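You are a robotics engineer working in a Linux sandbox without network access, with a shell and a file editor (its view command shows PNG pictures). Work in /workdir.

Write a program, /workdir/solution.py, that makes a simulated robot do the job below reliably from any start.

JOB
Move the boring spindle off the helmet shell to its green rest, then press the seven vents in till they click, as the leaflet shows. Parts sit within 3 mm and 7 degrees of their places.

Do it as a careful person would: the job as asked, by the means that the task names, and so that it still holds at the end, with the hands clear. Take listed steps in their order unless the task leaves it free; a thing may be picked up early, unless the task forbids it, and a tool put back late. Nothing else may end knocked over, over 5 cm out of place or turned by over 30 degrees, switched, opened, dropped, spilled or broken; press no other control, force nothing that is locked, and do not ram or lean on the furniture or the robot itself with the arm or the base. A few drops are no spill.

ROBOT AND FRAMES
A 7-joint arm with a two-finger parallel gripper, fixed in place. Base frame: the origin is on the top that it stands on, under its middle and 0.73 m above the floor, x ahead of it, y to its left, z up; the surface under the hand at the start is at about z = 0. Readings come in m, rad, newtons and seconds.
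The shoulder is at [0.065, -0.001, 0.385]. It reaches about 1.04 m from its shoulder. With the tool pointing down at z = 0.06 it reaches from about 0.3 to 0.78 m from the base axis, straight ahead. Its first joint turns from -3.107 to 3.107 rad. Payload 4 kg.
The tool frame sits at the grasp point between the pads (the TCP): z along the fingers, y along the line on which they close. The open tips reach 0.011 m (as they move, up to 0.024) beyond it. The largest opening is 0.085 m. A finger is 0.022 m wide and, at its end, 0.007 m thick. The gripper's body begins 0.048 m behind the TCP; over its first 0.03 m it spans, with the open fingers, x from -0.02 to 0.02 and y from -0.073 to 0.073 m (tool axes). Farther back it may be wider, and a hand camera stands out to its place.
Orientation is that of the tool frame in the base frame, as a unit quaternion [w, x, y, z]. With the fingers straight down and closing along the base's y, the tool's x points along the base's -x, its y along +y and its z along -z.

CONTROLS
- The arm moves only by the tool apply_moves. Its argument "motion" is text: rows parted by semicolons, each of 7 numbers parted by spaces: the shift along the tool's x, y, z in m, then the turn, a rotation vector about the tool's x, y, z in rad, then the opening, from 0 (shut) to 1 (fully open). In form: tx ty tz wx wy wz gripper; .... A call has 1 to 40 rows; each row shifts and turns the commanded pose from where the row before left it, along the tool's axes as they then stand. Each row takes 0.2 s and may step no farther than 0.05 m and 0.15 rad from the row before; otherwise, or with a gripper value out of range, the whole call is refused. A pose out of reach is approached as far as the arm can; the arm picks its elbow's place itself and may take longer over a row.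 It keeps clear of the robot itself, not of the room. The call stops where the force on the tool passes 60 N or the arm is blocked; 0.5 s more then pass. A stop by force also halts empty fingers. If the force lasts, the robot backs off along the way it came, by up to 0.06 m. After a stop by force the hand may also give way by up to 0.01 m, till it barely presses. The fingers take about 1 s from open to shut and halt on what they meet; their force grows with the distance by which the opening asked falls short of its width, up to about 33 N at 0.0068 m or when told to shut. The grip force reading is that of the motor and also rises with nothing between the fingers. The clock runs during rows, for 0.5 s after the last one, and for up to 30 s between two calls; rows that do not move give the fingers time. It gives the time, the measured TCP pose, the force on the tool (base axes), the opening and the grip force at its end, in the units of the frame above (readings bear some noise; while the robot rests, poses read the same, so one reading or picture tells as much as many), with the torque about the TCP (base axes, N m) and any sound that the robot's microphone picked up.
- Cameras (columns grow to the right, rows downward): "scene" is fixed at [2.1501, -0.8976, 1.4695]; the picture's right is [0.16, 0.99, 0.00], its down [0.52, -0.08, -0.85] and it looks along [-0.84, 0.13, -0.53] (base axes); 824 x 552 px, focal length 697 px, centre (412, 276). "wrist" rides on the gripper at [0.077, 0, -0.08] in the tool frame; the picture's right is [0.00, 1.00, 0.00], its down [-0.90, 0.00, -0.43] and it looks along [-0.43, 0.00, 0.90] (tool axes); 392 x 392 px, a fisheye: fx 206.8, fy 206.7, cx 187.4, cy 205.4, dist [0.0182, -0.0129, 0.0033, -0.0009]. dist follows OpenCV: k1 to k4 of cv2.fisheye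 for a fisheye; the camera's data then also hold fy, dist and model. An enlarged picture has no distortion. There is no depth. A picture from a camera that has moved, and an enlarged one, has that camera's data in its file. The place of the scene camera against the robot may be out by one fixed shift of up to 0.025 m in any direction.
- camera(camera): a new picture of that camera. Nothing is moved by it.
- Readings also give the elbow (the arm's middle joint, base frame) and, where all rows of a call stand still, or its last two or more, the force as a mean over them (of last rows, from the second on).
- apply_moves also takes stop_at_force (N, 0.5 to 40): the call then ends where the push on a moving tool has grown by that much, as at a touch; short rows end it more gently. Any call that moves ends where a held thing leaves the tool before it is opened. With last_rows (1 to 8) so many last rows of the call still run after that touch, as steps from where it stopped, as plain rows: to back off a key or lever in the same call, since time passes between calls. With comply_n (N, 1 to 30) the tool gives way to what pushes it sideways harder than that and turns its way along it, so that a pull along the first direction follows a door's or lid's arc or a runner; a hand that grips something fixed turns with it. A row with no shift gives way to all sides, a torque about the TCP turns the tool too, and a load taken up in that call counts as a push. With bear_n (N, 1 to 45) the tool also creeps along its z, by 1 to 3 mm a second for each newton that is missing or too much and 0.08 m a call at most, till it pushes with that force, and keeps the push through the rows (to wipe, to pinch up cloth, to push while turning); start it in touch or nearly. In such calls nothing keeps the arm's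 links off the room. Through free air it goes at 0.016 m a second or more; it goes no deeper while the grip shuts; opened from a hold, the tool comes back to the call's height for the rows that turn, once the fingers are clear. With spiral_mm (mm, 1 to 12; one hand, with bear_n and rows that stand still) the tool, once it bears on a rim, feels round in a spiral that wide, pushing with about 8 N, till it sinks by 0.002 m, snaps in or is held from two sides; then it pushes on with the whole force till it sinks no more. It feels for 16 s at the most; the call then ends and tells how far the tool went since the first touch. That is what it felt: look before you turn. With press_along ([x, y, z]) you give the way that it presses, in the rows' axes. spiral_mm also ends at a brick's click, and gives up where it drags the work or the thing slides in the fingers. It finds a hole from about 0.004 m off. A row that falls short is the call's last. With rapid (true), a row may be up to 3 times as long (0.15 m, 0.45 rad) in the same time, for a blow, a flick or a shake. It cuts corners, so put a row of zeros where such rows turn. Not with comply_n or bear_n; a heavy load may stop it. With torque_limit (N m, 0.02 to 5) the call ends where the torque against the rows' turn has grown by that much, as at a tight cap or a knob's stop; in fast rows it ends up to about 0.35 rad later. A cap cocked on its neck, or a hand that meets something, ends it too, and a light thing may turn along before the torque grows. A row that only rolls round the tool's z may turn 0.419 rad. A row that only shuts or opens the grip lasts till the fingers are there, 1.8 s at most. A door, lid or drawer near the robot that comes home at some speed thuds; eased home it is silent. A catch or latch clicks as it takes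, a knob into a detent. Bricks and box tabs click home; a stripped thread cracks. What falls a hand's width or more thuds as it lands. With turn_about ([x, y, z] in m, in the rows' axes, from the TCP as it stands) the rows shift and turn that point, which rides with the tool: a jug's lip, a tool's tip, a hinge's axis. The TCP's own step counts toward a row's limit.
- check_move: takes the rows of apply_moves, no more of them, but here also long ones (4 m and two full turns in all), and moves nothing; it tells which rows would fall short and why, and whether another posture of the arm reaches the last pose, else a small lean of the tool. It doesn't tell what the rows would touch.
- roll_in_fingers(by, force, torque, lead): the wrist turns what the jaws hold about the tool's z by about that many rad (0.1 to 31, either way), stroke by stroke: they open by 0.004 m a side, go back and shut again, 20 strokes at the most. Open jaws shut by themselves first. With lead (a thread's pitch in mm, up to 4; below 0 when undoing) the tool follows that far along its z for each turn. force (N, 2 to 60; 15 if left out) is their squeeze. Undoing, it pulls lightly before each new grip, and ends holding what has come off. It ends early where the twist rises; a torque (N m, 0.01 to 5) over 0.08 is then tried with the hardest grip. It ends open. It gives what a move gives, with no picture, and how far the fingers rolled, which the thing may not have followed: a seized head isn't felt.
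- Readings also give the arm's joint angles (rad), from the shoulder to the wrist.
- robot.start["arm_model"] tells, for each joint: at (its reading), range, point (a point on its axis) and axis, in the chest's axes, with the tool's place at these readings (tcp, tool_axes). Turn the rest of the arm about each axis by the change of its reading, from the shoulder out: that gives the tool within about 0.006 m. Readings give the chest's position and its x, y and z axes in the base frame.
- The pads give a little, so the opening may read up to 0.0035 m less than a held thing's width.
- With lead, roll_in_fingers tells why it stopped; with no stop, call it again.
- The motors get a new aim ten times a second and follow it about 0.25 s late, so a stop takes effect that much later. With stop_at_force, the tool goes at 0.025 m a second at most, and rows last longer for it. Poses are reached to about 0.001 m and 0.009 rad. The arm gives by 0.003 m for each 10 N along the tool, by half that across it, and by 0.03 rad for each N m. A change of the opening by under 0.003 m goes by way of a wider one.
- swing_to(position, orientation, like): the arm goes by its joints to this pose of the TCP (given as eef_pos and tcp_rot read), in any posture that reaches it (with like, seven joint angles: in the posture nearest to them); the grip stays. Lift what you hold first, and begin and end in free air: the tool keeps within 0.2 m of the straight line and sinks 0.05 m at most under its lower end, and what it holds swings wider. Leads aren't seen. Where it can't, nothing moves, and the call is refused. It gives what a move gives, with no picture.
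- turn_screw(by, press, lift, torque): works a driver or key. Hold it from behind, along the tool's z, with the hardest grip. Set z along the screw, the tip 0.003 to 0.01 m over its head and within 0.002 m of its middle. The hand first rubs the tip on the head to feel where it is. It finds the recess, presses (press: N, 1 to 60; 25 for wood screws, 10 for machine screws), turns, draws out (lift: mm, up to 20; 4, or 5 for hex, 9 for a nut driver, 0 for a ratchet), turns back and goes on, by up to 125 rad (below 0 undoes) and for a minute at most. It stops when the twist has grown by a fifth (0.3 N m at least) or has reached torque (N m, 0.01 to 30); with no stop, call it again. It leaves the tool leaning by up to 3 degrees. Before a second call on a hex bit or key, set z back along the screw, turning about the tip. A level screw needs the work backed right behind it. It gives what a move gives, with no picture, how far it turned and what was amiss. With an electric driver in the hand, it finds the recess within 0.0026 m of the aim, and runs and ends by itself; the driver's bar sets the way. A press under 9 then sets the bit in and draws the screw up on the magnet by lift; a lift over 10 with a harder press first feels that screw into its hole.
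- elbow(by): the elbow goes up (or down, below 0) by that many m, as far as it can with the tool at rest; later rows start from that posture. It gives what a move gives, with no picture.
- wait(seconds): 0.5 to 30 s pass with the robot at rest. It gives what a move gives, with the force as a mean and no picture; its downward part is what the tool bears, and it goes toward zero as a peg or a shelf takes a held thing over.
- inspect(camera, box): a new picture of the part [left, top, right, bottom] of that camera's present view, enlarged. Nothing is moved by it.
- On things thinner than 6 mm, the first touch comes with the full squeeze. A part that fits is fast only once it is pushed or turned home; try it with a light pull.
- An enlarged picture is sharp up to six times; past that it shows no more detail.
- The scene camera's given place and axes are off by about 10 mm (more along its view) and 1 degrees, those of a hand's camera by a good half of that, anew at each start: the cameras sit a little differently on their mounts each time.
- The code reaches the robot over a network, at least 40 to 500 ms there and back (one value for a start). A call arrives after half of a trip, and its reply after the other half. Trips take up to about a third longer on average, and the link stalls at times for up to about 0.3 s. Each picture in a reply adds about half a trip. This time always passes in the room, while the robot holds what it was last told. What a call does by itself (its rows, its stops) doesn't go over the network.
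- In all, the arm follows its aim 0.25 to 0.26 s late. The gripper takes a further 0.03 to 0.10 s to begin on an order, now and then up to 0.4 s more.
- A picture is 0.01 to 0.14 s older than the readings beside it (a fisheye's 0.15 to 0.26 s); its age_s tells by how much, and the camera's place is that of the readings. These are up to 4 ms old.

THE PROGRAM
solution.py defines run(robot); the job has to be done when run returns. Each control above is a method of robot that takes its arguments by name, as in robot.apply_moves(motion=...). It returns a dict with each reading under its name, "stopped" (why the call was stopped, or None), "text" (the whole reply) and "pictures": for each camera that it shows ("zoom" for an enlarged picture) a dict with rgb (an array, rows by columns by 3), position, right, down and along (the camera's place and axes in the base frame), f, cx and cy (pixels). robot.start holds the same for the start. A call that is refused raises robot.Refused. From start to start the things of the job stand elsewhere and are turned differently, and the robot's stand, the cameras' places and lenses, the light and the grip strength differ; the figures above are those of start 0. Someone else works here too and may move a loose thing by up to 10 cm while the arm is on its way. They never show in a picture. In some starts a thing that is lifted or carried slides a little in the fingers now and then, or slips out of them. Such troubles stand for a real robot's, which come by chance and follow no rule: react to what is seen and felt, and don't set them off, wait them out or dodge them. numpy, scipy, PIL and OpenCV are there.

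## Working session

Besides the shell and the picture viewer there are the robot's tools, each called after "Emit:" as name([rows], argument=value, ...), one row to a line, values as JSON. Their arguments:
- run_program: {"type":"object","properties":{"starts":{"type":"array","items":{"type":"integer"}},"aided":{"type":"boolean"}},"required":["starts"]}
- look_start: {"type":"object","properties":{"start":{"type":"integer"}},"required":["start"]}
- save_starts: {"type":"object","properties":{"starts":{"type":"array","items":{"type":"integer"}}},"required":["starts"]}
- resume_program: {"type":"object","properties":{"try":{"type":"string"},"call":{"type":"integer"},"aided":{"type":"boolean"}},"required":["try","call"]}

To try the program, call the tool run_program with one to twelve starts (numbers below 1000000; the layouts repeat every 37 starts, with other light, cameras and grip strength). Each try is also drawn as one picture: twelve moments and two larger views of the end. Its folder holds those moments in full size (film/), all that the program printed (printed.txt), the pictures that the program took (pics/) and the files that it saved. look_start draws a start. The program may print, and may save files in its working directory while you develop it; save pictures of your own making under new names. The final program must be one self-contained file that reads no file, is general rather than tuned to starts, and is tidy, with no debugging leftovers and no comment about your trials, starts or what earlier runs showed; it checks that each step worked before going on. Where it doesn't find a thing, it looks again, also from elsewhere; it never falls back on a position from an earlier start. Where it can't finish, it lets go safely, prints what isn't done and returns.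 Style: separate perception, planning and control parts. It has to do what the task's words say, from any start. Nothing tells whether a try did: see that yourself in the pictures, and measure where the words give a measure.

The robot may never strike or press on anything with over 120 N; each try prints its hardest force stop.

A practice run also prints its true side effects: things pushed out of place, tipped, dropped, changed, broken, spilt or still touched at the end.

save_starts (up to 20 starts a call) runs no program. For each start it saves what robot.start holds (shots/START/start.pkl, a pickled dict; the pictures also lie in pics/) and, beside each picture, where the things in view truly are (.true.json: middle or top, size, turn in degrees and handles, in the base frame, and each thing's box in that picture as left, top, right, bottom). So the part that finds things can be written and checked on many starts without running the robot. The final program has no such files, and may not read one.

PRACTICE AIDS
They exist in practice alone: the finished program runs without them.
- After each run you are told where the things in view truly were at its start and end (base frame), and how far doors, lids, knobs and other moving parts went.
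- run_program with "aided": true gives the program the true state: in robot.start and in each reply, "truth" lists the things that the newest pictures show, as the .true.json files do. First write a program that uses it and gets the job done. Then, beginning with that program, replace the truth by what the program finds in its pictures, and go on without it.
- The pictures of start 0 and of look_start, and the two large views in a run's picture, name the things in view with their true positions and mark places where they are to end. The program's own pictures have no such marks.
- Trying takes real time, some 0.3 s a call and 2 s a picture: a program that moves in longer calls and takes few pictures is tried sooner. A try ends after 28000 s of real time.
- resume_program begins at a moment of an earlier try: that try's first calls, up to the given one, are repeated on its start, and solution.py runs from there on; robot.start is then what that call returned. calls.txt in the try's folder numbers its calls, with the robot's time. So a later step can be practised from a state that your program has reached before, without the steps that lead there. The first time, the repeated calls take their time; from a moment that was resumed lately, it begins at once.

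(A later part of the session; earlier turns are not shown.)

```bash
cd /workdir && cat src/30_control.py src/40_job.py
```

```text
# ======================================================================================
# Control
# ======================================================================================

class Setback(Exception):
    """A step did not work out; it may be tried again."""


class Arm:
    """Moves, grips and takes pictures, and keeps track of the commanded pose (`aim`)."""

    def __init__(self, robot):
        self.robot, self.reply = robot, robot.start
        self.lens = robot.start["pictures"]["wrist"]
        self.aim, self.opening = self.tool, FULL_OPENING
        self.mount, self.still, self.heard = np.zeros(6), True, ""

    @property
    def tool(self):
        turned = Rotation.from_quat(np.roll(self.reply["tcp_rot"], -1))
        return Frame(np.array(self.reply["eef_pos"], float), turned.as_matrix())

    @property
    def posture(self):
        return posture_at(self.tool, np.array(self.reply["joint angles"], float))

    @property
    def width(self):
        return self.reply["gripper_width"]

    @property
    def holding(self):
        return self.opening == 0 and self.width > 0.012

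    def _note(self, reply, goal):
        """Take in a move's reply; whether the move got to its goal."""
        self.reply, self.still = reply, False
        self.heard += reply["text"].partition("heard:")[2].partition("\n")[0]
        self.aim, miss = goal, goal.local(self.tool.p)
        if reply["stopped"] or norm(miss) > 0.004 + 0.0003 * norm(np.array(reply["contact_force"])) \
                or np.trace(goal.R.T @ self.tool.R) < 1 + 2 * np.cos(0.05):
            self.aim = self.tool
        log(f"   move {goal.p} miss {(self.tool.p - goal.p) * 1000} F {reply['contact_force']} w {self.width} q {reply['joint angles']} t {reply['time_s']}", (reply["stopped"] or "")[:60], *[h.split("\n")[0] for h in reply["text"].split("heard:")[1:]])  #dbg
        return self.aim is goal

    def _rows(self, goal, step, start=None):
        start = start or self.aim
        shift, twist = goal.p - start.p, Rotation.from_matrix(start.R.T @ goal.R).as_rotvec()
        count = int(np.clip(np.ceil(max(norm(shift) / step, norm(twist) / 0.1)), 1, 40))
        return ";".join(" ".join(f"{value:.6f}" for value in (
            *(shift / count @ start.R @ turn(twist * k / count)), *(twist / count),
            self.opening / FULL_OPENING)) for k in range(count))

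    def line(self, goal, step=0.025, **options):
        """Move straight to the goal, `step` m to a row; whether it got there."""
        return self._note(self.robot.apply_moves(motion=self._rows(goal, step), **options), goal)

    def can_reach(self, goal):
        return not self.robot.check_move(motion=self._rows(goal, 0.025)).get("would fall short")

    def swing(self, start, goal):
        """Move by the joints from one posture to another; whether it got there."""
        way = tool_at(np.linspace(start, goal, 9))
        bulge = norm(np.cross(way.p - way.p[0], unit(way.p[-1] - way.p[0]))).max()
        if bulge > 0.12 or way.p[:, 2].min() < way.p[[0, -1], 2].min() - 0.025:
            return self.swing(start, (start + goal) / 2) and self.swing((start + goal) / 2, goal)
        poses = [Frame(p, R) for p, R in zip(way.p[1:], way.R[1:])]
        try:
            reply = self.robot.swing_to(
                position=poses[-1].p.tolist(), like=goal.tolist(),
                orientation=np.roll(Rotation.from_matrix(poses[-1].R).as_quat(), 1).tolist())
        except self.robot.Refused:
            log("   refused", goal)  #dbg
            return all(self.can_reach(pose) and self.line(pose, stop_at_force=10) for pose in poses)
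        log("   like", goal, "off", np.abs(np.array(reply["joint angles"]) - goal).max())  #dbg
        return self._note(reply, poses[-1]) and np.abs(reply["joint angles"] - goal).max() < 0.5

    def grip(self, opening):
        if opening != self.opening:
            self.opening, aim = opening, self.aim
            self.line(aim)
            self.aim = self.aim if self.reply["stopped"] else aim

    def feel_in(self, direction, force):
        """Feel round for the hole that a held thing has just missed, and push it in."""
        rows = ";".join([self._rows(self.aim, 1)] * 5)
        reply = self.robot.apply_moves(motion=rows, bear_n=force, spiral_mm=4,
                                       press_along=(direction @ self.aim.R).tolist())
        log("   spiral:", reply["text"].partition("first touch")[2][:30])  #dbg
        self._note(reply, self.aim)
        self.aim = self.tool

    def pause(self, seconds):
        self.reply, self.still = self.robot.wait(seconds=seconds), True

    def look(self):
        if not self.still:
            self.pause(0.5)
        return Picture(self.robot.camera(camera="wrist")["pictures"]["wrist"], self.mount)

    def overview(self):
        return Picture(self.robot.camera(camera="scene")["pictures"]["scene"])

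    def lens_now(self):
        """The wide picture's geometry at the present pose."""
        axes = self.tool.R @ CAMERA.R
        return Picture(dict(self.lens, position=self.tool.out(CAMERA.p), right=axes[:, 0],
                            down=axes[:, 1], along=axes[:, 2]), self.mount)

    def zoom(self, point, half):
        """An enlarged picture that reaches `half` m to each side of the point."""
        if not self.still:
            self.pause(0.5)
        lens = self.lens_now()
        size = np.array(lens.rgb.shape[1::-1])
        half = np.clip(half / lens.pixel_size(point), 30, 130)
        middle = np.clip(lens.project(point), half, size - half)
        box = np.r_[middle - half, middle + half].astype(int).tolist()
        return Picture(self.robot.inspect(camera="wrist", box=box)["pictures"]["zoom"], self.mount)


# ======================================================================================
# The job
# ======================================================================================

class Job:
    def __init__(self, robot):
        self.robot, self.arm = robot, Arm(robot)
        self.survey = self.world = self.rack_holes = None
        self.held = self.lost_at = None
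        self.failed, self.unsettled = [], False
        self.chance = np.random.default_rng(0)
        self.left = ["spindle to its rest"] + [f"{collar.colour} vent" for collar in COLLARS]

    def do(self):
        self.attempt(self.locate_jig, 2)
        self.attempt(self.calibrate_camera, 3)
        self.attempt(self.park_spindle, 10)
        self.left.pop(0)
        self.attempt(self.note_vents, 3)
        for number in range(len(COLLARS)):
            seating, self.failed = seating_costs(self.world, self.survey.seat(number)), []
            self.attempt(lambda: self.fit_vent(number, seating), 14)
            self.world.seated.append(self.survey.seat(number))
            self.left.pop(0)

    def attempt(self, step, times):
        """Repeat a step until it reports that it is done."""
        reason = "it did not work out"
        for _ in range(times):
            try:
                if step():
                    return
            except Setback as setback:
                log("SETBACK", setback)  #dbg
                reason = setback
                if self.held and not self.arm.holding:
                    self.note_loss()
        raise Setback(reason)

    def note_loss(self):
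        """What was held has fallen: get the hand out of its way and let it come to rest."""
        arm = self.arm
        if isinstance(self.held, Spindle):
            self.world.spindle, self.unsettled = replace(self.held.out_of(arm.tool), score=0), True
        self.held, self.lost_at = None, arm.tool.p * [1, 1, 0]
        arm.line(arm.aim.shifted(0.05 * UP))
        arm.grip(WIDE)
        arm.pause(2)

    def check_grip(self):
        if not self.arm.holding:
            raise Setback("what was held slipped out of the fingers")

    def balls(self):
        """The hand and its load, in the tool frame."""
        load = spindle_balls(self.held) if isinstance(self.held, Spindle) else [(0, 0, PAD_TIP, 0.018)]
        return np.r_[hand_balls(max(self.arm.opening, self.arm.width)), load]

    def travel(self, options):
        """Go to the entry of the first of the stations that can be reached, and return it."""
        arm = self.arm
        for station in islice(options, 8):
            now, before = arm.posture, arm.reply
            if np.abs(now - station.posture).max() < 0.25 and norm(arm.aim.p - station.entry.p) < 0.03:
                there = arm.line(station.entry)
            else:
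                route = plan_route(self.world, now, station.posture, self.balls(), self.chance)
                log("  route", route and len(route) - 1)  #dbg
                there = route and all(arm.swing(a, b) for a, b in zip(route, route[1:]))
            if self.held:
                self.check_grip()
            if arm.reply is not before and arm.reply["stopped"]:
                raise Setback("the arm was stopped on its way")
            if there and (np.allclose(station.pose.p, station.entry.p) or arm.can_reach(station.pose)):
                return station
        raise Setback("there was no free way to go")

    def view_from(self, eye, yaws, costs=0.0):
        """Put the camera at the eye, or failing that near it."""
        shifts = np.r_[[(0, 0, 0)], 0.06 * spokes(UP, 6), 0.13 * spokes(UP, 6), [0.06 * UP]]
        self.travel(vantages(self.world, self.arm.posture, eye + shifts, yaws,
                             costs + 25 * norm(shifts)[:, None]))

    def in_view(self, points):
        eye = self.arm.tool.out(CAMERA.p)
        return (self.world.in_sight(eye, points)
                & clear_of_hand(self.arm.tool, max(self.arm.opening, self.arm.width), points))

    # ---- finding the jig ----

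    def locate_jig(self):
        pictures, arm = self.robot.start["pictures"], self.arm
        jig = find_jig(Picture(pictures["wrist"])) or find_jig(Picture(pictures["scene"]))
        for k in range(8):
            if jig:
                self.world = world_at_first(jig)
                self.view_from(jig.out([0.08, -0.03, 0.56] + 0.05 * min(k, 1) * spokes(UP, 8)[k]), circle(8))
            else:
                raised = arm.aim.shifted(UP * max(0.0, 0.52 - arm.aim.p[2]))
                arm.line(Frame(raised.p, turn(UP * (1.2, 1.2, -2.4, -1.2, -1.2)[k % 5]) @ raised.R))
            seen = find_jig(arm.look())
            if seen and jig:
                self.survey = Survey(seen, np.zeros(6), np.zeros((len(MARKS), 2)))
                self.world = world_at_first(seen)
                return True
            jig = jig or seen or find_jig(arm.overview())
        raise Setback("the jig with the spindle and the rest was not found")

    def view_marks(self, eyes, usable):
        """Pictures of the usable marks from the eyes (jig frame), with the hand turned anew each time."""
        arm, views, used = self.arm, [], []
        marks = np.array([disc.centre for disc, _ in self.survey.discs()])
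        groups = np.split(np.arange(len(marks)), np.cumsum([len(COLLARS) - 1, len(RACKS[0])]))
        for eye in eyes:
            yaws = circle(16)
            self.view_from(self.survey.jig.out(eye), yaws,
                           sum(4 * np.exp(-wrap(yaws - yaw) ** 2 / 0.8) for yaw in used))
            used.append(np.arctan2(-arm.aim.R[1, 0], -arm.aim.R[0, 0]))
            eye, unhidden = arm.tool.out(CAMERA.p), usable & self.in_view(marks + 0.012 * UP)
            for group in groups:
                rays = unit(marks[group[unhidden[group]]] - eye)
                if len(rays):
                    half = angle(rays, rays.mean(0)).max() * 0.35 + 0.04
                    views.append((arm.zoom(eye + unit(rays.mean(0)) * 0.35, half).data, unhidden))
        return views

    def calibrate_camera(self):
        """Look at the jig from four sides and fit its place and the camera's mounting error."""
        self.arm.grip(FULL_OPENING)
        views = self.view_marks([(0.2, -0.06, 0.48), (0.02, -0.13, 0.48), (-0.17, -0.02, 0.48),
                                 (0.07, 0.1, 0.48)], True)
        keep("calib", (self.survey, views))  #dbg
        survey, misses = calibrate(self.survey, views, UNKNOWN)
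        log("calibrated", survey.jig.p, np.degrees(np.arctan2(survey.jig.R[1, 0], survey.jig.R[0, 0])), survey.mount, survey.offsets.ravel(), len(misses), np.median(misses), np.mean(misses < 0.001))  #dbg
        log("collars", np.array([c.within(survey.jig).centre for c in survey.collars()[1:]]).ravel() * 1000, "truth", true_thing("spindle"))  #dbg
        if np.sum(misses < 0.001) < 14 or np.median(misses) > 0.001:
            self.locate_jig()
            raise Setback("the camera could not be calibrated on the jig")
        self.survey, self.world, self.arm.mount = survey, world_at_first(survey.jig), survey.mount
        self.rack_holes = np.array([disc.centre for disc, radius in survey.discs()
                                    if radius == RACK_HOLE_RADIUS])
        return True

    def resurvey(self):
        """Sight the open collars and the rest anew, in case the jig has been nudged."""
        usable = np.array([radius != RACK_HOLE_RADIUS for _, radius in self.survey.discs()])
        usable[:max(0, len(self.world.seated) - 1)] = False
        views = self.view_marks([(0.13, -0.08, 0.46), (0.1, 0.03, 0.48)], usable)
        survey, misses = calibrate(self.survey, views, NUDGED)
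        log("resurvey", (survey.numbers() - self.survey.numbers())[:3] * 1000, misses * 1000)  #dbg
        if np.median(misses) < 0.002:
            self.survey = survey

    # ---- the spindle ----

    def park_spindle(self):
        """One round of getting the spindle onto its rest; whether it stands there."""
        arm, world = self.arm, self.world
        if not self.held:
            if not world.spindle.score:
                world.spindle = self.find_spindle()
            if self.unsettled:
                self.resurvey()
                self.note_vents()
                self.unsettled = False
            if stands_on(world.spindle, self.survey.rest()):
                return True
            self.pick_spindle()
        self.lift_spindle()
        options = rest_stations(world, arm.posture, self.held, self.survey.rest())
        if options:
            self.travel(options)
            self.seat_spindle()
        else:
            self.lay_spindle_down()
        return False

    def find_spindle(self):
        """Look from several sides, first where it was last, till the spindle's pose is sure."""
        arm, cap, eyes, views = self.arm, self.world.spindle.cap, [], []
        for _ in range(8):
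            height = max(0.2, 0.44 - cap[2])
            self.travel(vantages_round(self.world, arm.posture, cap, height, eyes[-3:]))
            eyes.append(arm.tool.out(CAMERA.p))
            seen = find_cap(arm.look(), cap, self.survey.jig)
            if seen is None:
                seen = find_cap(arm.overview(), cap, self.survey.jig)
                anywhere = self.survey.jig.out([*self.chance.uniform(-0.2, 0.2, 2), 0])
< truncated lines 310-347 >
...tation.pose), None

    def look_at_held_spindle(self):
        """Measure how the spindle sits in the fingers, and return where it is."""
        arm = self.arm
        self.check_grip()
        picture = arm.zoom(arm.tool.out(self.held.out(0.09 * UP)), 0.08)
        self.check_grip()
        seen = spindle_in_hand(picture, arm.tool, self.held)
        log("spindle in hand", round(seen.score, 2), seen.p * 1000, np.degrees(np.arcsin(seen.R[:2, 2])), "centre", seen.out_of(arm.tool).out(0.061 * UP), np.degrees(angle(seen.out_of(arm.tool).R[:, 2], UP)), true_thing("spindle"), arm.reply["ft_torque"])  #dbg
        if seen.score > LIKELY:
            self.held = seen
        return self.held.out_of(arm.tool)

    def lift_spindle(self):
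        """Lift the spindle till a picture shows that it hangs clear of everything."""
        arm = self.arm

        def shift():
            balls = self.balls()
            return way_out(self.world, np.c_[arm.tool.out(balls[:, :3]), balls[:, 3]])

        for _ in range(4):
            if shift().any():
                arm.line(arm.aim.shifted(shift() + 0.008 * UP), 0.008, stop_at_force=16)
            self.look_at_held_spindle()
            if not shift().any():
                return
        self.failed.append(arm.aim)
        self.release_spindle()
        raise Setback("the spindle could not be lifted clear")

    def seat_spindle(self):
        """Lower the bit into the rest's hole, and let go once the flange is seen to be down."""
        arm, rest = self.arm, self.survey.rest()
        spindle = self.look_at_held_spindle()
        for offset in np.r_[[(0, 0, 0)], 0.002 * spokes(UP, 5)]:
            for _ in range(4):
                upright = Frame(rest + offset, turn_onto(spindle.R[:, 2], UP) @ spindle.R)
                goal, before = tool_holding(self.held, upright), self.held
                if not arm.line(goal.shifted(UP * (SPINDLE_BIT + 0.01)), 0.01):
                    raise Setback("the spindle could not be brought over its rest")
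                spindle = self.look_at_held_spindle()
                if norm(self.held.p - before.p) < 0.0015:
                    break
            arm.line(goal.shifted(-0.012 * UP), 0.002, stop_at_force=7)
            if stands_on(self.look_at_held_spindle(), rest):
                return self.release_spindle()
            arm.line(arm.aim.shifted(UP * (SPINDLE_BIT + 0.01)), 0.005)
            spindle = self.look_at_held_spindle()
        raise Setback("the spindle did not enter its rest")

    def lay_spindle_down(self):
        arm = self.arm
        holds = resting_costs(self.world, self.survey.rest())
        station = self.travel(lay_down_stations(self.world, arm.posture, self.held, holds))
        arm.line(station.pose.shifted(-0.025 * UP), 0.003, stop_at_force=8)
        self.check_grip()
        self.release_spindle()

    def release_spindle(self):
        arm = self.arm
        self.world.spindle, self.held = self.held.out_of(arm.tool), None
        arm.grip(0.062)
        arm.line(arm.aim.backed(0.07), 0.012)
        self.confirm_spindle()

    # ---- finding vents ----

    def scan(self, picture, cells):
        """Note the vents that the picture shows at the cells, and return them."""
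        found = []
        for vent in find_vents(picture, cells, self.rack_holes):
            if vent.score < SURE and picture.pixel_size(vent.centre) > 0.00045:
                vent = fit_vent(self.arm.zoom(vent.centre, 0.03), vent.centre, ALL_AXES, 0.005)
            plain = vent.colour in ("red", "blue") and vent.score > LIKELY
            log("  saw", vent.colour, round(vent.score, 2), vent.centre, vent.axis, true_error(vent))  #dbg
            if (plain or vent.colour and vent.score > SURE) and all(
                    norm(vent.centre - other.centre) > 0.018 for other in found):
                found.append(self.world.settled(vent, picture.camera.p))
        self.world.loose = found + [old for old in self.world.loose
                                    if all(norm(old.centre - new.centre) > 0.018 for new in found)]
        return found

    def note_vents(self):
        self.arm.grip(WIDE)
        self.search(lambda: len(self.world.loose) >= len(COLLARS), self.survey.jig.p, 1)
        return True

    def search(self, enough, near, rounds):
        """Look the table over, starting near a point, until `enough` is found."""
        arm, world = self.arm, self.world
        for k in range(rounds):
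            cells = world.cells(steps(-0.4, 0.42, 0.02), steps(-0.28, 0.26, 0.02)) if k == 0 else \
                world.cells(steps(-0.58, 0.58, 0.02), steps(-0.42, 0.36, 0.02))
            visited = []
            for _ in range(12):
                cells = self.scan_from_here(cells, near, enough)
                if enough():
                    return
                weights = 1 / (1 + (norm(cells - near) / 0.25) ** 4)
                options = search_stations(world, arm.posture, cells, weights, visited)
                if not options:
                    break
                visited.append(self.travel(options).pose.out(CAMERA.p))

    def scan_from_here(self, cells, near, enough):
        """Scan the cells that are in good view, tile by tile; returns the others."""
        eye = self.arm.tool.out(CAMERA.p)
        good = self.in_view(cells) & (angle(eye - cells, UP) < 0.7) & (norm(eye - cells) < 0.56)
        unseen, least = np.ones(len(cells), bool), min(6, max(1, good.sum() // 2))
        while not enough():
            points = cells[good & unseen]
            counts = (norm(points[:, None] - points) < 0.1).sum(1)
            if not len(points) or counts.max() < least:
                break
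            picture = self.arm.zoom(points[np.argmax(counts / (1 + norm(points - near)))], 0.115)
            shown = good & picture.shows(cells, 0.016)
            if not (shown & unseen).any():
                break
            log("  tile", cells[shown].mean(0), (shown & unseen).sum(), "of", unseen.sum())  #dbg
            self.scan(picture, cells[shown])
            unseen &= ~shown
        return cells[unseen]

    # ---- handling vents ----

    def fit_vent(self, number, seating):
        """One round of getting a vent into its seat; whether it is in."""
        if self.unsettled:
            self.resurvey()
            self.unsettled = False
        seat = self.survey.seat(number)
        if not self.held:
            self.pick(seat.colour, seating)
        if insertable(self.held) and seat_stations(self.world, None, self.held, seat):
            return self.insert(seat)
        self.put_down(seating)
        return False

    def pick(self, colour, seating):
        arm, world = self.arm, self.world

        def known():
            return [vent for vent in world.loose if vent.colour == colour]

        if not known():
            self.search(known, self.survey.jig.p if self.lost_at is None else self.lost_at, 2)
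        choices = [(grasp_stations(world, arm.posture, vent, seating, self.failed), vent) for vent in known()]
        choices = [choice for choice in choices if choice[0]]
        if not choices:
            world.loose = [vent for vent in world.loose if vent.colour != colour]
            raise Setback(f"no {colour} vent was found where it can be gripped")
        options, vent = min(choices, key=lambda choice: choice[0][0].cost)
        for fresh in (False, True, True, True):
            seen_from = arm.aim
            station = self.travel(options)
            log("pick", vent.colour, vent.centre, vent.axis, "cost", station.cost, "held", vent.within(station.pose).centre, vent.within(station.pose).axis, station.opening)  #dbg
            arm.grip(station.opening)
            if fresh and norm(seen_from.p - station.entry.p) < 0.04:
                break
            vent = self.look_again(vent)
            options = grasp_stations(world, arm.posture, vent, seating, self.failed)
        if arm.line(station.pose, 0.005, stop_at_force=7) or norm(arm.tool.p - station.pose.p) < 0.002:
            arm.grip(0)
        if arm.holding and 0.017 < arm.width < 0.027:
            self.held = vent.within(station.pose)
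            world.loose.remove(vent)
            arm.line(arm.aim.shifted(0.004 * UP).backed(0.008))
        else:
            self.failed.append(station.pose)
            arm.grip(station.opening)
        arm.line(station.entry)
        if not arm.holding:
            raise Setback("the grip on the vent failed")

    def look_again(self, vent):
        """The vent as it now lies, seen from close by."""
        world = self.world
        cells = world.cells(*(steps(v - 0.04, v + 0.04, 0.01) for v in world.jig.local(vent.centre)[:2]))
        world.loose.remove(vent)
        picture = self.arm.zoom(vent.centre, 0.05)
        found = [seen for seen in self.scan(picture, cells[picture.shows(cells, 0.01)])
                 if seen.colour == vent.colour]
        if not found:
            self.lost_at = vent.centre
            raise Setback("the vent has been moved")
        return min(found, key=lambda seen: norm(seen.centre - vent.centre))

    def look_in_hand(self):
        """Measure how the vent sits in the fingers."""
        picture = self.arm.zoom(self.arm.tool.out(self.held.centre), 0.024)
        tool = self.arm.tool
        expected = self.held.out_of(tool)
        axes = turn_about(tool.R[:, 1], steps(-0.3, 0.3, 0.15)) @ expected.axis
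        seen = fit_vent(picture, expected.centre, axes, 0.004)
        if seen.score < SURE:
            seen = max(seen, fit_vent(picture, expected.centre, ALL_AXES @ tool.R.T, 0.012),
                       key=lambda vent: vent.score)
        log("in hand", round(seen.score, 2), seen.within(tool).centre, seen.within(tool).axis, "expected", self.held.centre, self.held.axis, true_error(seen, tool))  #dbg
        if seen.score > LIKELY:
            self.held = replace(seen.within(tool), colour=self.held.colour)

    def line_up(self, target, way, gap):
        """Bring the held vent to `gap` short of the target, and return the tool pose that
        takes it all the way; None if the vent has shifted too much for that."""
        arm = self.arm
        for _ in range(3):
            before = self.held
            self.look_in_hand()
            if angle(before.axis, self.held.axis) > 0.35:
                return None
            goal = tool_for(self.held, target, arm.aim.R)
            arm.line(goal.shifted(way * gap), 0.008)
            self.check_grip()
            if norm(before.centre - self.held.centre) < 0.003 and angle(before.axis, self.held.axis) < 0.1:
                break
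        return goal

    def insert(self, seat):
        arm = self.arm
        self.travel(seat_stations(self.world, arm.posture, self.held, seat))
        goal = self.line_up(seat, seat.axis, STEM_LENGTH + 0.004)
        if goal is None:
            return False

        def short():
            return (arm.tool.p - goal.p) @ seat.axis

        arm.heard = ""
        arm.line(goal, 0.0015, stop_at_force=7)
        if short() > STEM_LENGTH - 0.003:
            arm.feel_in(-seat.axis, 12)
        if short() > STEM_LENGTH - 0.003:
            arm.line(arm.aim.shifted(0.025 * seat.axis))
            self.unsettled = True
            raise Setback("the vent did not enter its hole")
        arm.line(arm.aim.shifted(-(short() + 0.008) * seat.axis), 0.001, stop_at_force=20)
        log("pushed", short(), arm.heard)  #dbg
        arm.line(arm.tool)
        arm.grip(0.036)
        self.held = None
        arm.line(arm.aim.shifted(0.05 * seat.axis))
        arm.grip(WIDE)
        return self.check_seat(seat)

    def check_seat(self, seat):
        """Whether the vent is home; one that stands proud is pressed with the fingertips."""
        arm = self.arm
        for _ in range(3):
            seen = fit_vent(arm.zoom(seat.centre, 0.03), seat.centre, [seat.axis], 0.008)
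            proud = (seen.centre - seat.centre) @ seat.axis
            log("SEAT", round(seen.score, 2), seen.colour, (seen.centre - seat.centre) @ self.survey.jig.R * 1000, "proud", proud, "tilt", np.degrees(angle(seen.axis, seat.axis)), seen.within(self.survey.jig).centre, seen.within(self.survey.jig).axis, arm.heard[:8], true_error(seat, self.survey.jig))  #dbg
            clicked = "snap" in arm.heard or "click" in arm.heard
            if not clicked and (seen.score < LIKELY or seen.colour != seat.colour):
                self.lost_at = seat.centre * [1, 1, 0]
                return False
            if clicked and (proud < 0.004 or seen.score < LIKELY):
                return True
            self.press(seat)
        return proud < 0.002

    def press(self, seat):
        arm = self.arm
        arm.grip(0)
        tips = [Part(FINGERS_ALONG * (PAD_TIP + HEAD_HALF), -FINGERS_ALONG)]
        for lean in (0.35, -0.35):
            axis = np.array([np.sin(lean), 0, -np.cos(lean)])
            tips.append(Part(PAD_CORNERS[int(lean < 0)] - axis * HEAD_HALF, axis))
        station = self.travel(option for tip in tips
                              for option in seat_stations(self.world, arm.posture, tip, seat)[:3])
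        arm.line(station.pose.shifted(-0.009 * seat.axis), 0.0015, stop_at_force=24)
        arm.line(station.entry.shifted(0.015 * seat.axis))
        arm.grip(WIDE)

    def put_down(self, seating):
        """Stand or lay the held vent in a free place, to grip it anew."""
        arm, targets = self.arm, {}

        def options():
            for station, target in put_down_stations(self.world, arm.posture, self.held, seating):
                targets[station.index] = target
                yield station

        target = targets[self.travel(options()).index]
        log("put down", target.centre, target.axis)  #dbg
        goal = self.line_up(target, UP, 0.008)
        if goal is None:
            return
        arm.line(goal.shifted(-0.003 * UP), 0.001, stop_at_force=3)
        arm.grip(WIDE)
        self.held = None
        self.world.loose.append(target)
        arm.line(arm.aim.backed(0.055), 0.012)

    def withdraw(self):
        """Put whatever is held down in a free place, and lift the hand clear."""
        def let_go():
            if isinstance(self.held, Spindle):
                self.lift_spindle()
                self.lay_spindle_down()
            elif self.held:
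                self.put_down(np.zeros(len(LEANS)))
            return not self.held

        self.attempt(let_go, 3)
        self.arm.line(self.arm.aim.shifted(0.06 * UP), stop_at_force=10)


def run(robot):
    job = Job(robot)
    try:
        job.do()
        print("Done: the spindle is on its rest and the seven vents have clicked in.")
    except (Setback, robot.Refused) as trouble:
        print(f"Stopped, as {trouble}. Not done: {', '.join(job.left)}.")
    try:
        job.withdraw()
    except (Setback, robot.Refused) as trouble:
        print(f"The hand is not clear, as {trouble}.")
```

```bash
cd /workdir && sed -n 170,235p src/40_job.py && cat src/12_vent.py
```

```text
        options = rest_stations(world, arm.posture, self.held, self.survey.rest())
        if options:
            self.travel(options)
            self.seat_spindle()
        else:
            self.lay_spindle_down()
        return False

    def find_spindle(self):
        """Look from several sides, first where it was last, till the spindle's pose is sure."""
        arm, cap, eyes, views = self.arm, self.world.spindle.cap, [], []
        for _ in range(8):
            height = max(0.2, 0.44 - cap[2])
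            self.travel(vantages_round(self.world, arm.posture, cap, height, eyes[-3:]))
            eyes.append(arm.tool.out(CAMERA.p))
            seen = find_cap(arm.look(), cap, self.survey.jig)
            if seen is None:
                seen = find_cap(arm.overview(), cap, self.survey.jig)
                anywhere = self.survey.jig.out([*self.chance.uniform(-0.2, 0.2, 2), 0])
                cap = anywhere if seen is None else seen
                continue
            cap = seen
            view = CapView(arm.zoom(cap, 0.15), cap)
            if view.shows_cap:
                views.append(view)
            for count in range(min(len(views), 3), 1, -1):
                spindle = fit_spindle(views[-count:])
                log("spindle", round(spindle.score, 2), spindle.out(0.061 * UP), np.degrees(angle(spindle.R[:, 2], UP)), spindle.R[:, 2], true_thing("spindle"))  #dbg
                if spindle.score > SURE:
                    return spindle
        raise Setback("the spindle was not found")

    def confirm_spindle(self):
        """Check in a picture from close by that the spindle is where it is thought to be."""
        spindle = self.world.spindle
        seen = settle_spindle([CapView(self.arm.zoom(spindle.centre, 0.09), spindle.centre)], [spindle])
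        log("confirm spindle", seen.score, seen.cap - spindle.cap, np.degrees(angle(seen.R[:, 2], spindle.R[:, 2])))  #dbg
        if not (seen.score > LIKELY and norm(seen.cap - spindle.cap) < 0.006):
            self.world.spindle = replace(spindle, score=0)
            raise Setback("the spindle has moved")

    def pick_spindle(self):
        arm, world, spindle = self.arm, self.world, self.world.spindle
        holds = resting_costs(world, self.survey.rest())
        station = self.travel(spindle_stations(world, arm.posture, spindle, holds, self.failed))
        arm.grip(station.opening)
        log("pick spindle", station.cost, spindle.within(station.pose).p, spindle.within(station.pose).R[:, 2], station.opening)  #dbg
        self.confirm_spindle()
        if arm.line(station.pose, stop_at_force=6):
            arm.grip(0)
        if not (arm.holding and 0.034 < arm.width < 0.049):
            self.failed.append(station.pose)
            world.spindle = replace(spindle, score=0)
            arm.grip(station.opening)
            arm.line(station.entry)
            raise Setback("the grip on the spindle failed")
        self.held, world.spindle = spindle.within(station.pose), None

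    def look_at_held_spindle(self):
        """Measure how the spindle sits in the fingers, and return where it is."""
        arm = self.arm
        self.check_grip()
        picture = arm.zoom(arm.tool.out(self.held.out(0.09 * UP)), 0.08)
        self.check_grip()
        seen = spindle_in_hand(picture, arm.tool, self.held)
        log("spindle in hand", round(seen.score, 2), seen.p * 1000, np.degrees(np.arcsin(seen.R[:2, 2])), "centre", seen.out_of(arm.tool).out(0.061 * UP), np.degrees(angle(seen.out_of(arm.tool).R[:, 2], UP)), true_thing("spindle"), arm.reply["ft_torque"])  #dbg
def hidden_by_cylinder(points, eye, radius, low, high):
    """Whether a cylinder on the z axis lies between the points and the eye."""
    ray = eye - points
    rise = np.where(np.abs(ray[:, 2]) < 1e-9, 1e-9, ray[:, 2])
    t0, t1 = np.sort([(low - points[:, 2]) / rise, (high - points[:, 2]) / rise], axis=0)
    t0 = np.maximum(t0, 0)
    t = np.clip(-dot(points[:, :2], ray[:, :2]) / (dot(ray[:, :2], ray[:, :2]) + 1e-12), t0, t1)
    return (t1 > t0) & (norm(points[:, :2] + ray[:, :2] * t[:, None]) < radius)


def vent_outline():
    """Points on the vent's circular edges in its own frame: their tangents, the normals of
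    the two faces that meet there, and how clearly each edge shows."""
    profile = np.r_[[(0, VENT_PROFILE[0, 1])], VENT_PROFILE, [(0, HEAD_HALF)]]
    faces = unit(np.diff(profile, axis=0))[:, ::-1] * [1, -1]
    edges = [(*corner, faces[i], faces[i + 1], 1.0) for i, corner in enumerate(VENT_PROFILE)]
    edges[2] = (*VENT_PROFILE[2], faces[3], faces[3], 0.3)
    edges += [(r, HEAD_HALF, faces[-1], faces[-1], 1.0) for r in VENT_TARGET_RINGS]
    parts = []
    for r, h, face_a, face_b, weight in edges:
        out = spokes(UP, int(r * 5000))
        parts.append((out * r + UP * h, np.cross(UP, out), out * face_a[0] + UP * face_a[1],
                      out * face_b[0] + UP * face_b[1], np.full(len(out), weight)))
    return [np.concatenate(column) for column in zip(*parts)]


VENT_OUTLINE = vent_outline()


class Vent(Part):
    def moved(self, change):
        return replace(self.shifted(change[:3]), axis=turn(change[3:]) @ self.axis)

    def edges(self, eye):
        """Points, tangents and weights of the edges that are seen from the eye."""
        frame = Frame(self.centre, axes_along(self.axis))
        eye = frame.local(eye)
        points, tangents, face_a, face_b, weights = VENT_OUTLINE
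        sight = unit(eye - points)
        seen = np.maximum(dot(sight, face_a), dot(sight, face_b)) > 0.03
        points, tangents, weights = points[seen], tangents[seen], weights[seen]
        for (radius, low), (_, high) in (VENT_PROFILE[1:3], VENT_PROFILE[3:5]):
            if norm(eye[:2]) > 2 * radius:
                graze = np.arccos(radius / norm(eye[:2]))
                for bearing in np.arctan2(eye[1], eye[0]) + np.array([graze, -graze]):
                    side = grid([radius * np.cos(bearing)], [radius * np.sin(bearing)],
                                np.linspace(low, high, 10)[1:-1])
                    points, tangents = np.r_[points, side], np.r_[tangents, np.tile(UP, (8, 1))]
                    weights = np.r_[weights, np.ones(8)]
        on_stem = (norm(points[:, :2]) < STEM_RADIUS + 1e-4) & (points[:, 2] < 0)
        seen = ~(on_stem & hidden_by_cylinder(points, eye, HEAD_RADIUS, 1e-4 - HEAD_HALF, 0.005))
        seen &= ~hidden_by_cylinder(points, eye, STEM_RADIUS - 2e-4, VENT_PROFILE[1, 1], -HEAD_HALF)
        return frame.out(points[seen]), tangents[seen] @ frame.R.T, weights[seen]


class EdgeMap:
    """The strength and direction of the colour edges of a patch."""

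    def __init__(self, patch, blur, spread):
        self.patch = patch
        image = cv2.GaussianBlur(np.log(patch.rgb + 30), (0, 0), blur)
        gx, gy = (cv2.Sobel(image, cv2.CV_32F, *order, scale=0.125) for order in ((1, 0), (0, 1)))
        tensor = np.dstack([dot(gx, gx) - dot(gy, gy), 2 * dot(gx, gy), dot(gx, gx) + dot(gy, gy)])
        self.tensor = cv2.GaussianBlur(tensor, (0, 0), 0.5)
        floor = max(0.02 ** 2, 4 * np.median(self.tensor[..., 2]))
        self.direction = cv2.GaussianBlur(self.tensor[..., :2] / (self.tensor[..., 2:] + floor),
                                          (0, 0), spread)

    def outline(self, thing):
        """A thing's edges in the patch: points, pixels, normals, doubled normals, weights."""
        points, tangents, weights = thing.edges(self.patch.camera.p)
        pixels = self.patch.project(points)
        along = self.patch.project(points + tangents * 1e-4) - pixels
        normals = unit(along)[:, ::-1] * [1, -1]
        doubled = np.c_[normals[:, 0] ** 2 - normals[:, 1] ** 2, 2 * normals[:, 0] * normals[:, 1]]
        weights = weights * norm(along)
        return points, pixels, normals, doubled, weights / weights.sum()

    def score(self, thing):
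        """From 0 (chance) to 1: how well the picture's edges follow the thing's, in the
        direction in which they do so least."""
        _, pixels, normals, doubled, weights = self.outline(thing)
        support = sum(sample(self.direction[..., k], pixels) * doubled[:, k] for k in (0, 1))
        shares = weights[:, None] * (normals @ spokes(UP, 12)[:6, :2].T) ** 4
        return float(np.min(support @ shares / (shares.sum(0) + 1e-9)))

    def slide(self, vent, reach):
        """The vent shifted across the view, by `reach` at most, to where it fits best."""
        _, pixels, _, doubled, weights = self.outline(vent)
        step = self.patch.pixel_size(vent.centre)
        n = int(reach / step)
        pixels = np.round(pixels).astype(int)
        low, size = pixels.min(0), np.ptp(pixels, axis=0) + 1
        template = np.zeros((size[1], size[0], 2), np.float32)
        np.add.at(template, tuple((pixels - low).T[::-1]), doubled * weights[:, None])
        window = cv2.warpAffine(self.direction, np.c_[np.eye(2), n - low], size + 2 * n)
        _, score, _, peak = cv2.minMaxLoc(cv2.matchTemplate(window, template, cv2.TM_CCORR))
        shift = self.patch.camera.R[:, :2] @ (np.array(peak) - n) * step
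        return replace(vent, centre=vent.centre + shift, score=score)

    def enclosure(self, step):
        """For each pixel, how fully edges surround it at about a vent's radius."""
        strength = np.sqrt(np.maximum(self.tensor[..., 2], 0))
        floor = max(0.012, 2.5 * np.median(strength))
        n, sides = int(0.017 / step), []
        for dx, dy, _ in spokes(UP, 12):
            energy = (self.tensor @ np.float32([dx * dx - dy * dy, 2 * dx * dy, 1])) / 2
            ray = np.zeros((2 * n + 1, 2 * n + 1), np.uint8)
            for distance in np.arange(0.0085 / step, n):
                ray[round(n + dy * distance), round(n + dx * distance)] = 1
            sides.append(cv2.dilate(energy / (energy + floor ** 2), ray, borderValue=0))
        return cv2.GaussianBlur(np.sort(sides, axis=0)[:4].mean(0), (0, 0), 0.0015 / step)

    def pull(self, thing, reach, ways):
        """For each point on a thing's edges: how far off the nearest edge of the picture is
        (in pixels), how clear that is, and how far each way of moving the thing takes it there."""
        points, pixels, normals, doubled, weights = self.outline(thing)
        offsets = np.linspace(-reach, reach, 21)
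        line = pixels[:, None] + normals[:, None] * offsets[:, None]
        strength = sum(sample(self.tensor[..., k], line) * doubled[:, k, None] for k in (0, 1))
        strength = np.sqrt(np.maximum(strength, 0))
        peaks = (strength[:, 1:-1] >= strength[:, :-2]) & (strength[:, 1:-1] > strength[:, 2:])
        merit = peaks * np.sqrt(strength[:, 1:-1]) * np.exp(-(offsets[1:-1] / reach) ** 2)
        best, rows = merit.argmax(1) + 1, np.arange(len(pixels))
        before, top, after = (strength[rows, best + k] for k in (-1, 0, 1))
        found = peaks[rows, best - 1]
        bend = np.where(found, 2 * top - before - after, 1) + 1e-9
        moves = [way[:3] + np.cross(way[3:], points - thing.centre) for way in ways]
        slopes = [dot(self.patch.project(points + move * 1e-3) - pixels, normals) * 1e3
                  for move in moves]
        return (offsets[best] + 0.05 * reach * (after - before) / bend,
                weights * found * top ** 2 / (top ** 2 + 0.015 ** 2), np.transpose(slopes))


def settle(maps, thing, reaches, ways):
    """Draw a thing's edges onto the nearest ones of the edge maps. `ways` are the small shifts
    and turns that it may make, `reaches` how many pixels to look, round by round."""
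    for reach in reaches:
        pulls = [edges.pull(thing, reach, ways) for edges in maps]
        miss, weights, slopes = map(np.concatenate, zip(*pulls))
        change = np.zeros(len(ways))
        for _ in range(4):
            trust = weights / (1 + ((miss - slopes @ change) / (0.3 * reach)) ** 2)
            normal = slopes.T @ (slopes * trust[:, None]) + 0.002 * np.eye(len(ways))
            change = np.linalg.solve(normal, slopes.T @ (miss * trust))
        thing = thing.moved(change @ ways)
    return replace(thing, score=np.mean([edges.score(thing) for edges in maps]))


def best_of(things):
    return max(things, key=lambda thing: thing.score)


def fit_vent(picture, point, axes, reach):
    """The vent that fits the picture best, within `reach` of the point, starting from these axes."""
    coarse = EdgeMap(picture.patch(point, 0.0005, reach + 0.024), 0.8, 0.9)
    rivals = []
    for vent in sorted((coarse.slide(Vent(point, axis), reach) for axis in axes),
                       key=lambda v: -v.score):
        if len(rivals) < 5 and all(angle(vent.axis, other.axis) > 0.3 for other in rivals):
            rivals.append(vent)
    step = np.clip(0.7 * picture.pixel_size(point), 0.00015, 0.0004)
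    reaches = np.array([1.2, 1.0, 0.8, 0.6, 0.5, 0.4, 0.4]) * 1e-3 / step
    best = best_of(settle([EdgeMap(picture.patch(vent.centre, step, 0.025), 1.0, 0.6)], vent,
                          reaches, np.diag([0.001] * 3 + [0.1] * 3)) for vent in rivals)
    return replace(best, colour=vent_colour(picture, best))


def vent_colour(picture, vent):
    sight = unit(vent.centre - picture.camera.p)
    rings = np.multiply.outer(steps(0.003, 0.009, 0.002), spokes(sight, 16))
    rgb = picture.balanced(picture.colours(vent.centre + rings))
    shares = {colour: has_colour(rgb, colour).mean() for colour in ("white", "yellow", "blue", "red")}
    colour = max(shares, key=shares.get)
    return colour if shares[colour] > 0.5 else ""


ALL_AXES = directions(8)
SURE, LIKELY = 0.5, 0.3


def find_vents(picture, cells, holes):
    """What may be vents at the cells (places where a vent's head could be), best first.
    Empty rack holes, which look much like a stem, are left out."""
    step, middle = 0.0008, cells.mean(0)
    patch = picture.patch(middle, step, norm(cells - middle).max() + 0.04)
    enclosure = EdgeMap(patch, 0.8, 0.9).enclosure(step)
    peaks = np.argwhere((enclosure == maximum_filter(enclosure, 25)) & (enclosure > 0.6))
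    inside, outside = (np.median(picture.colours(holes[:, None] + r * spokes(UP, 12)).max(-1), 1)
                       for r in (0.005, 0.016))
    empty = patch.project(holes[inside < 0.55 * outside])
    cell_pixels, found = patch.project(cells), []
    for row, column in sorted(peaks.tolist(), key=lambda peak: -enclosure[tuple(peak)]):
        cell = cells[norm(cell_pixels - (column, row)).argmin()]
        point = patch.on_plane((column, row), cell[2])
        if norm(point - cell) < 0.02 and picture.shows(point, 0.012) and len(found) < 8:
            vent = fit_vent(picture, point, ALL_AXES, 0.007)
            hole = vent.colour == "white" and any(norm(empty - patch.project(vent.centre)) < 0.012 / step)
            if vent.colour and vent.score > LIKELY and not hole:
                found.append(vent)
    return sorted(found, key=lambda v: -v.score)
```

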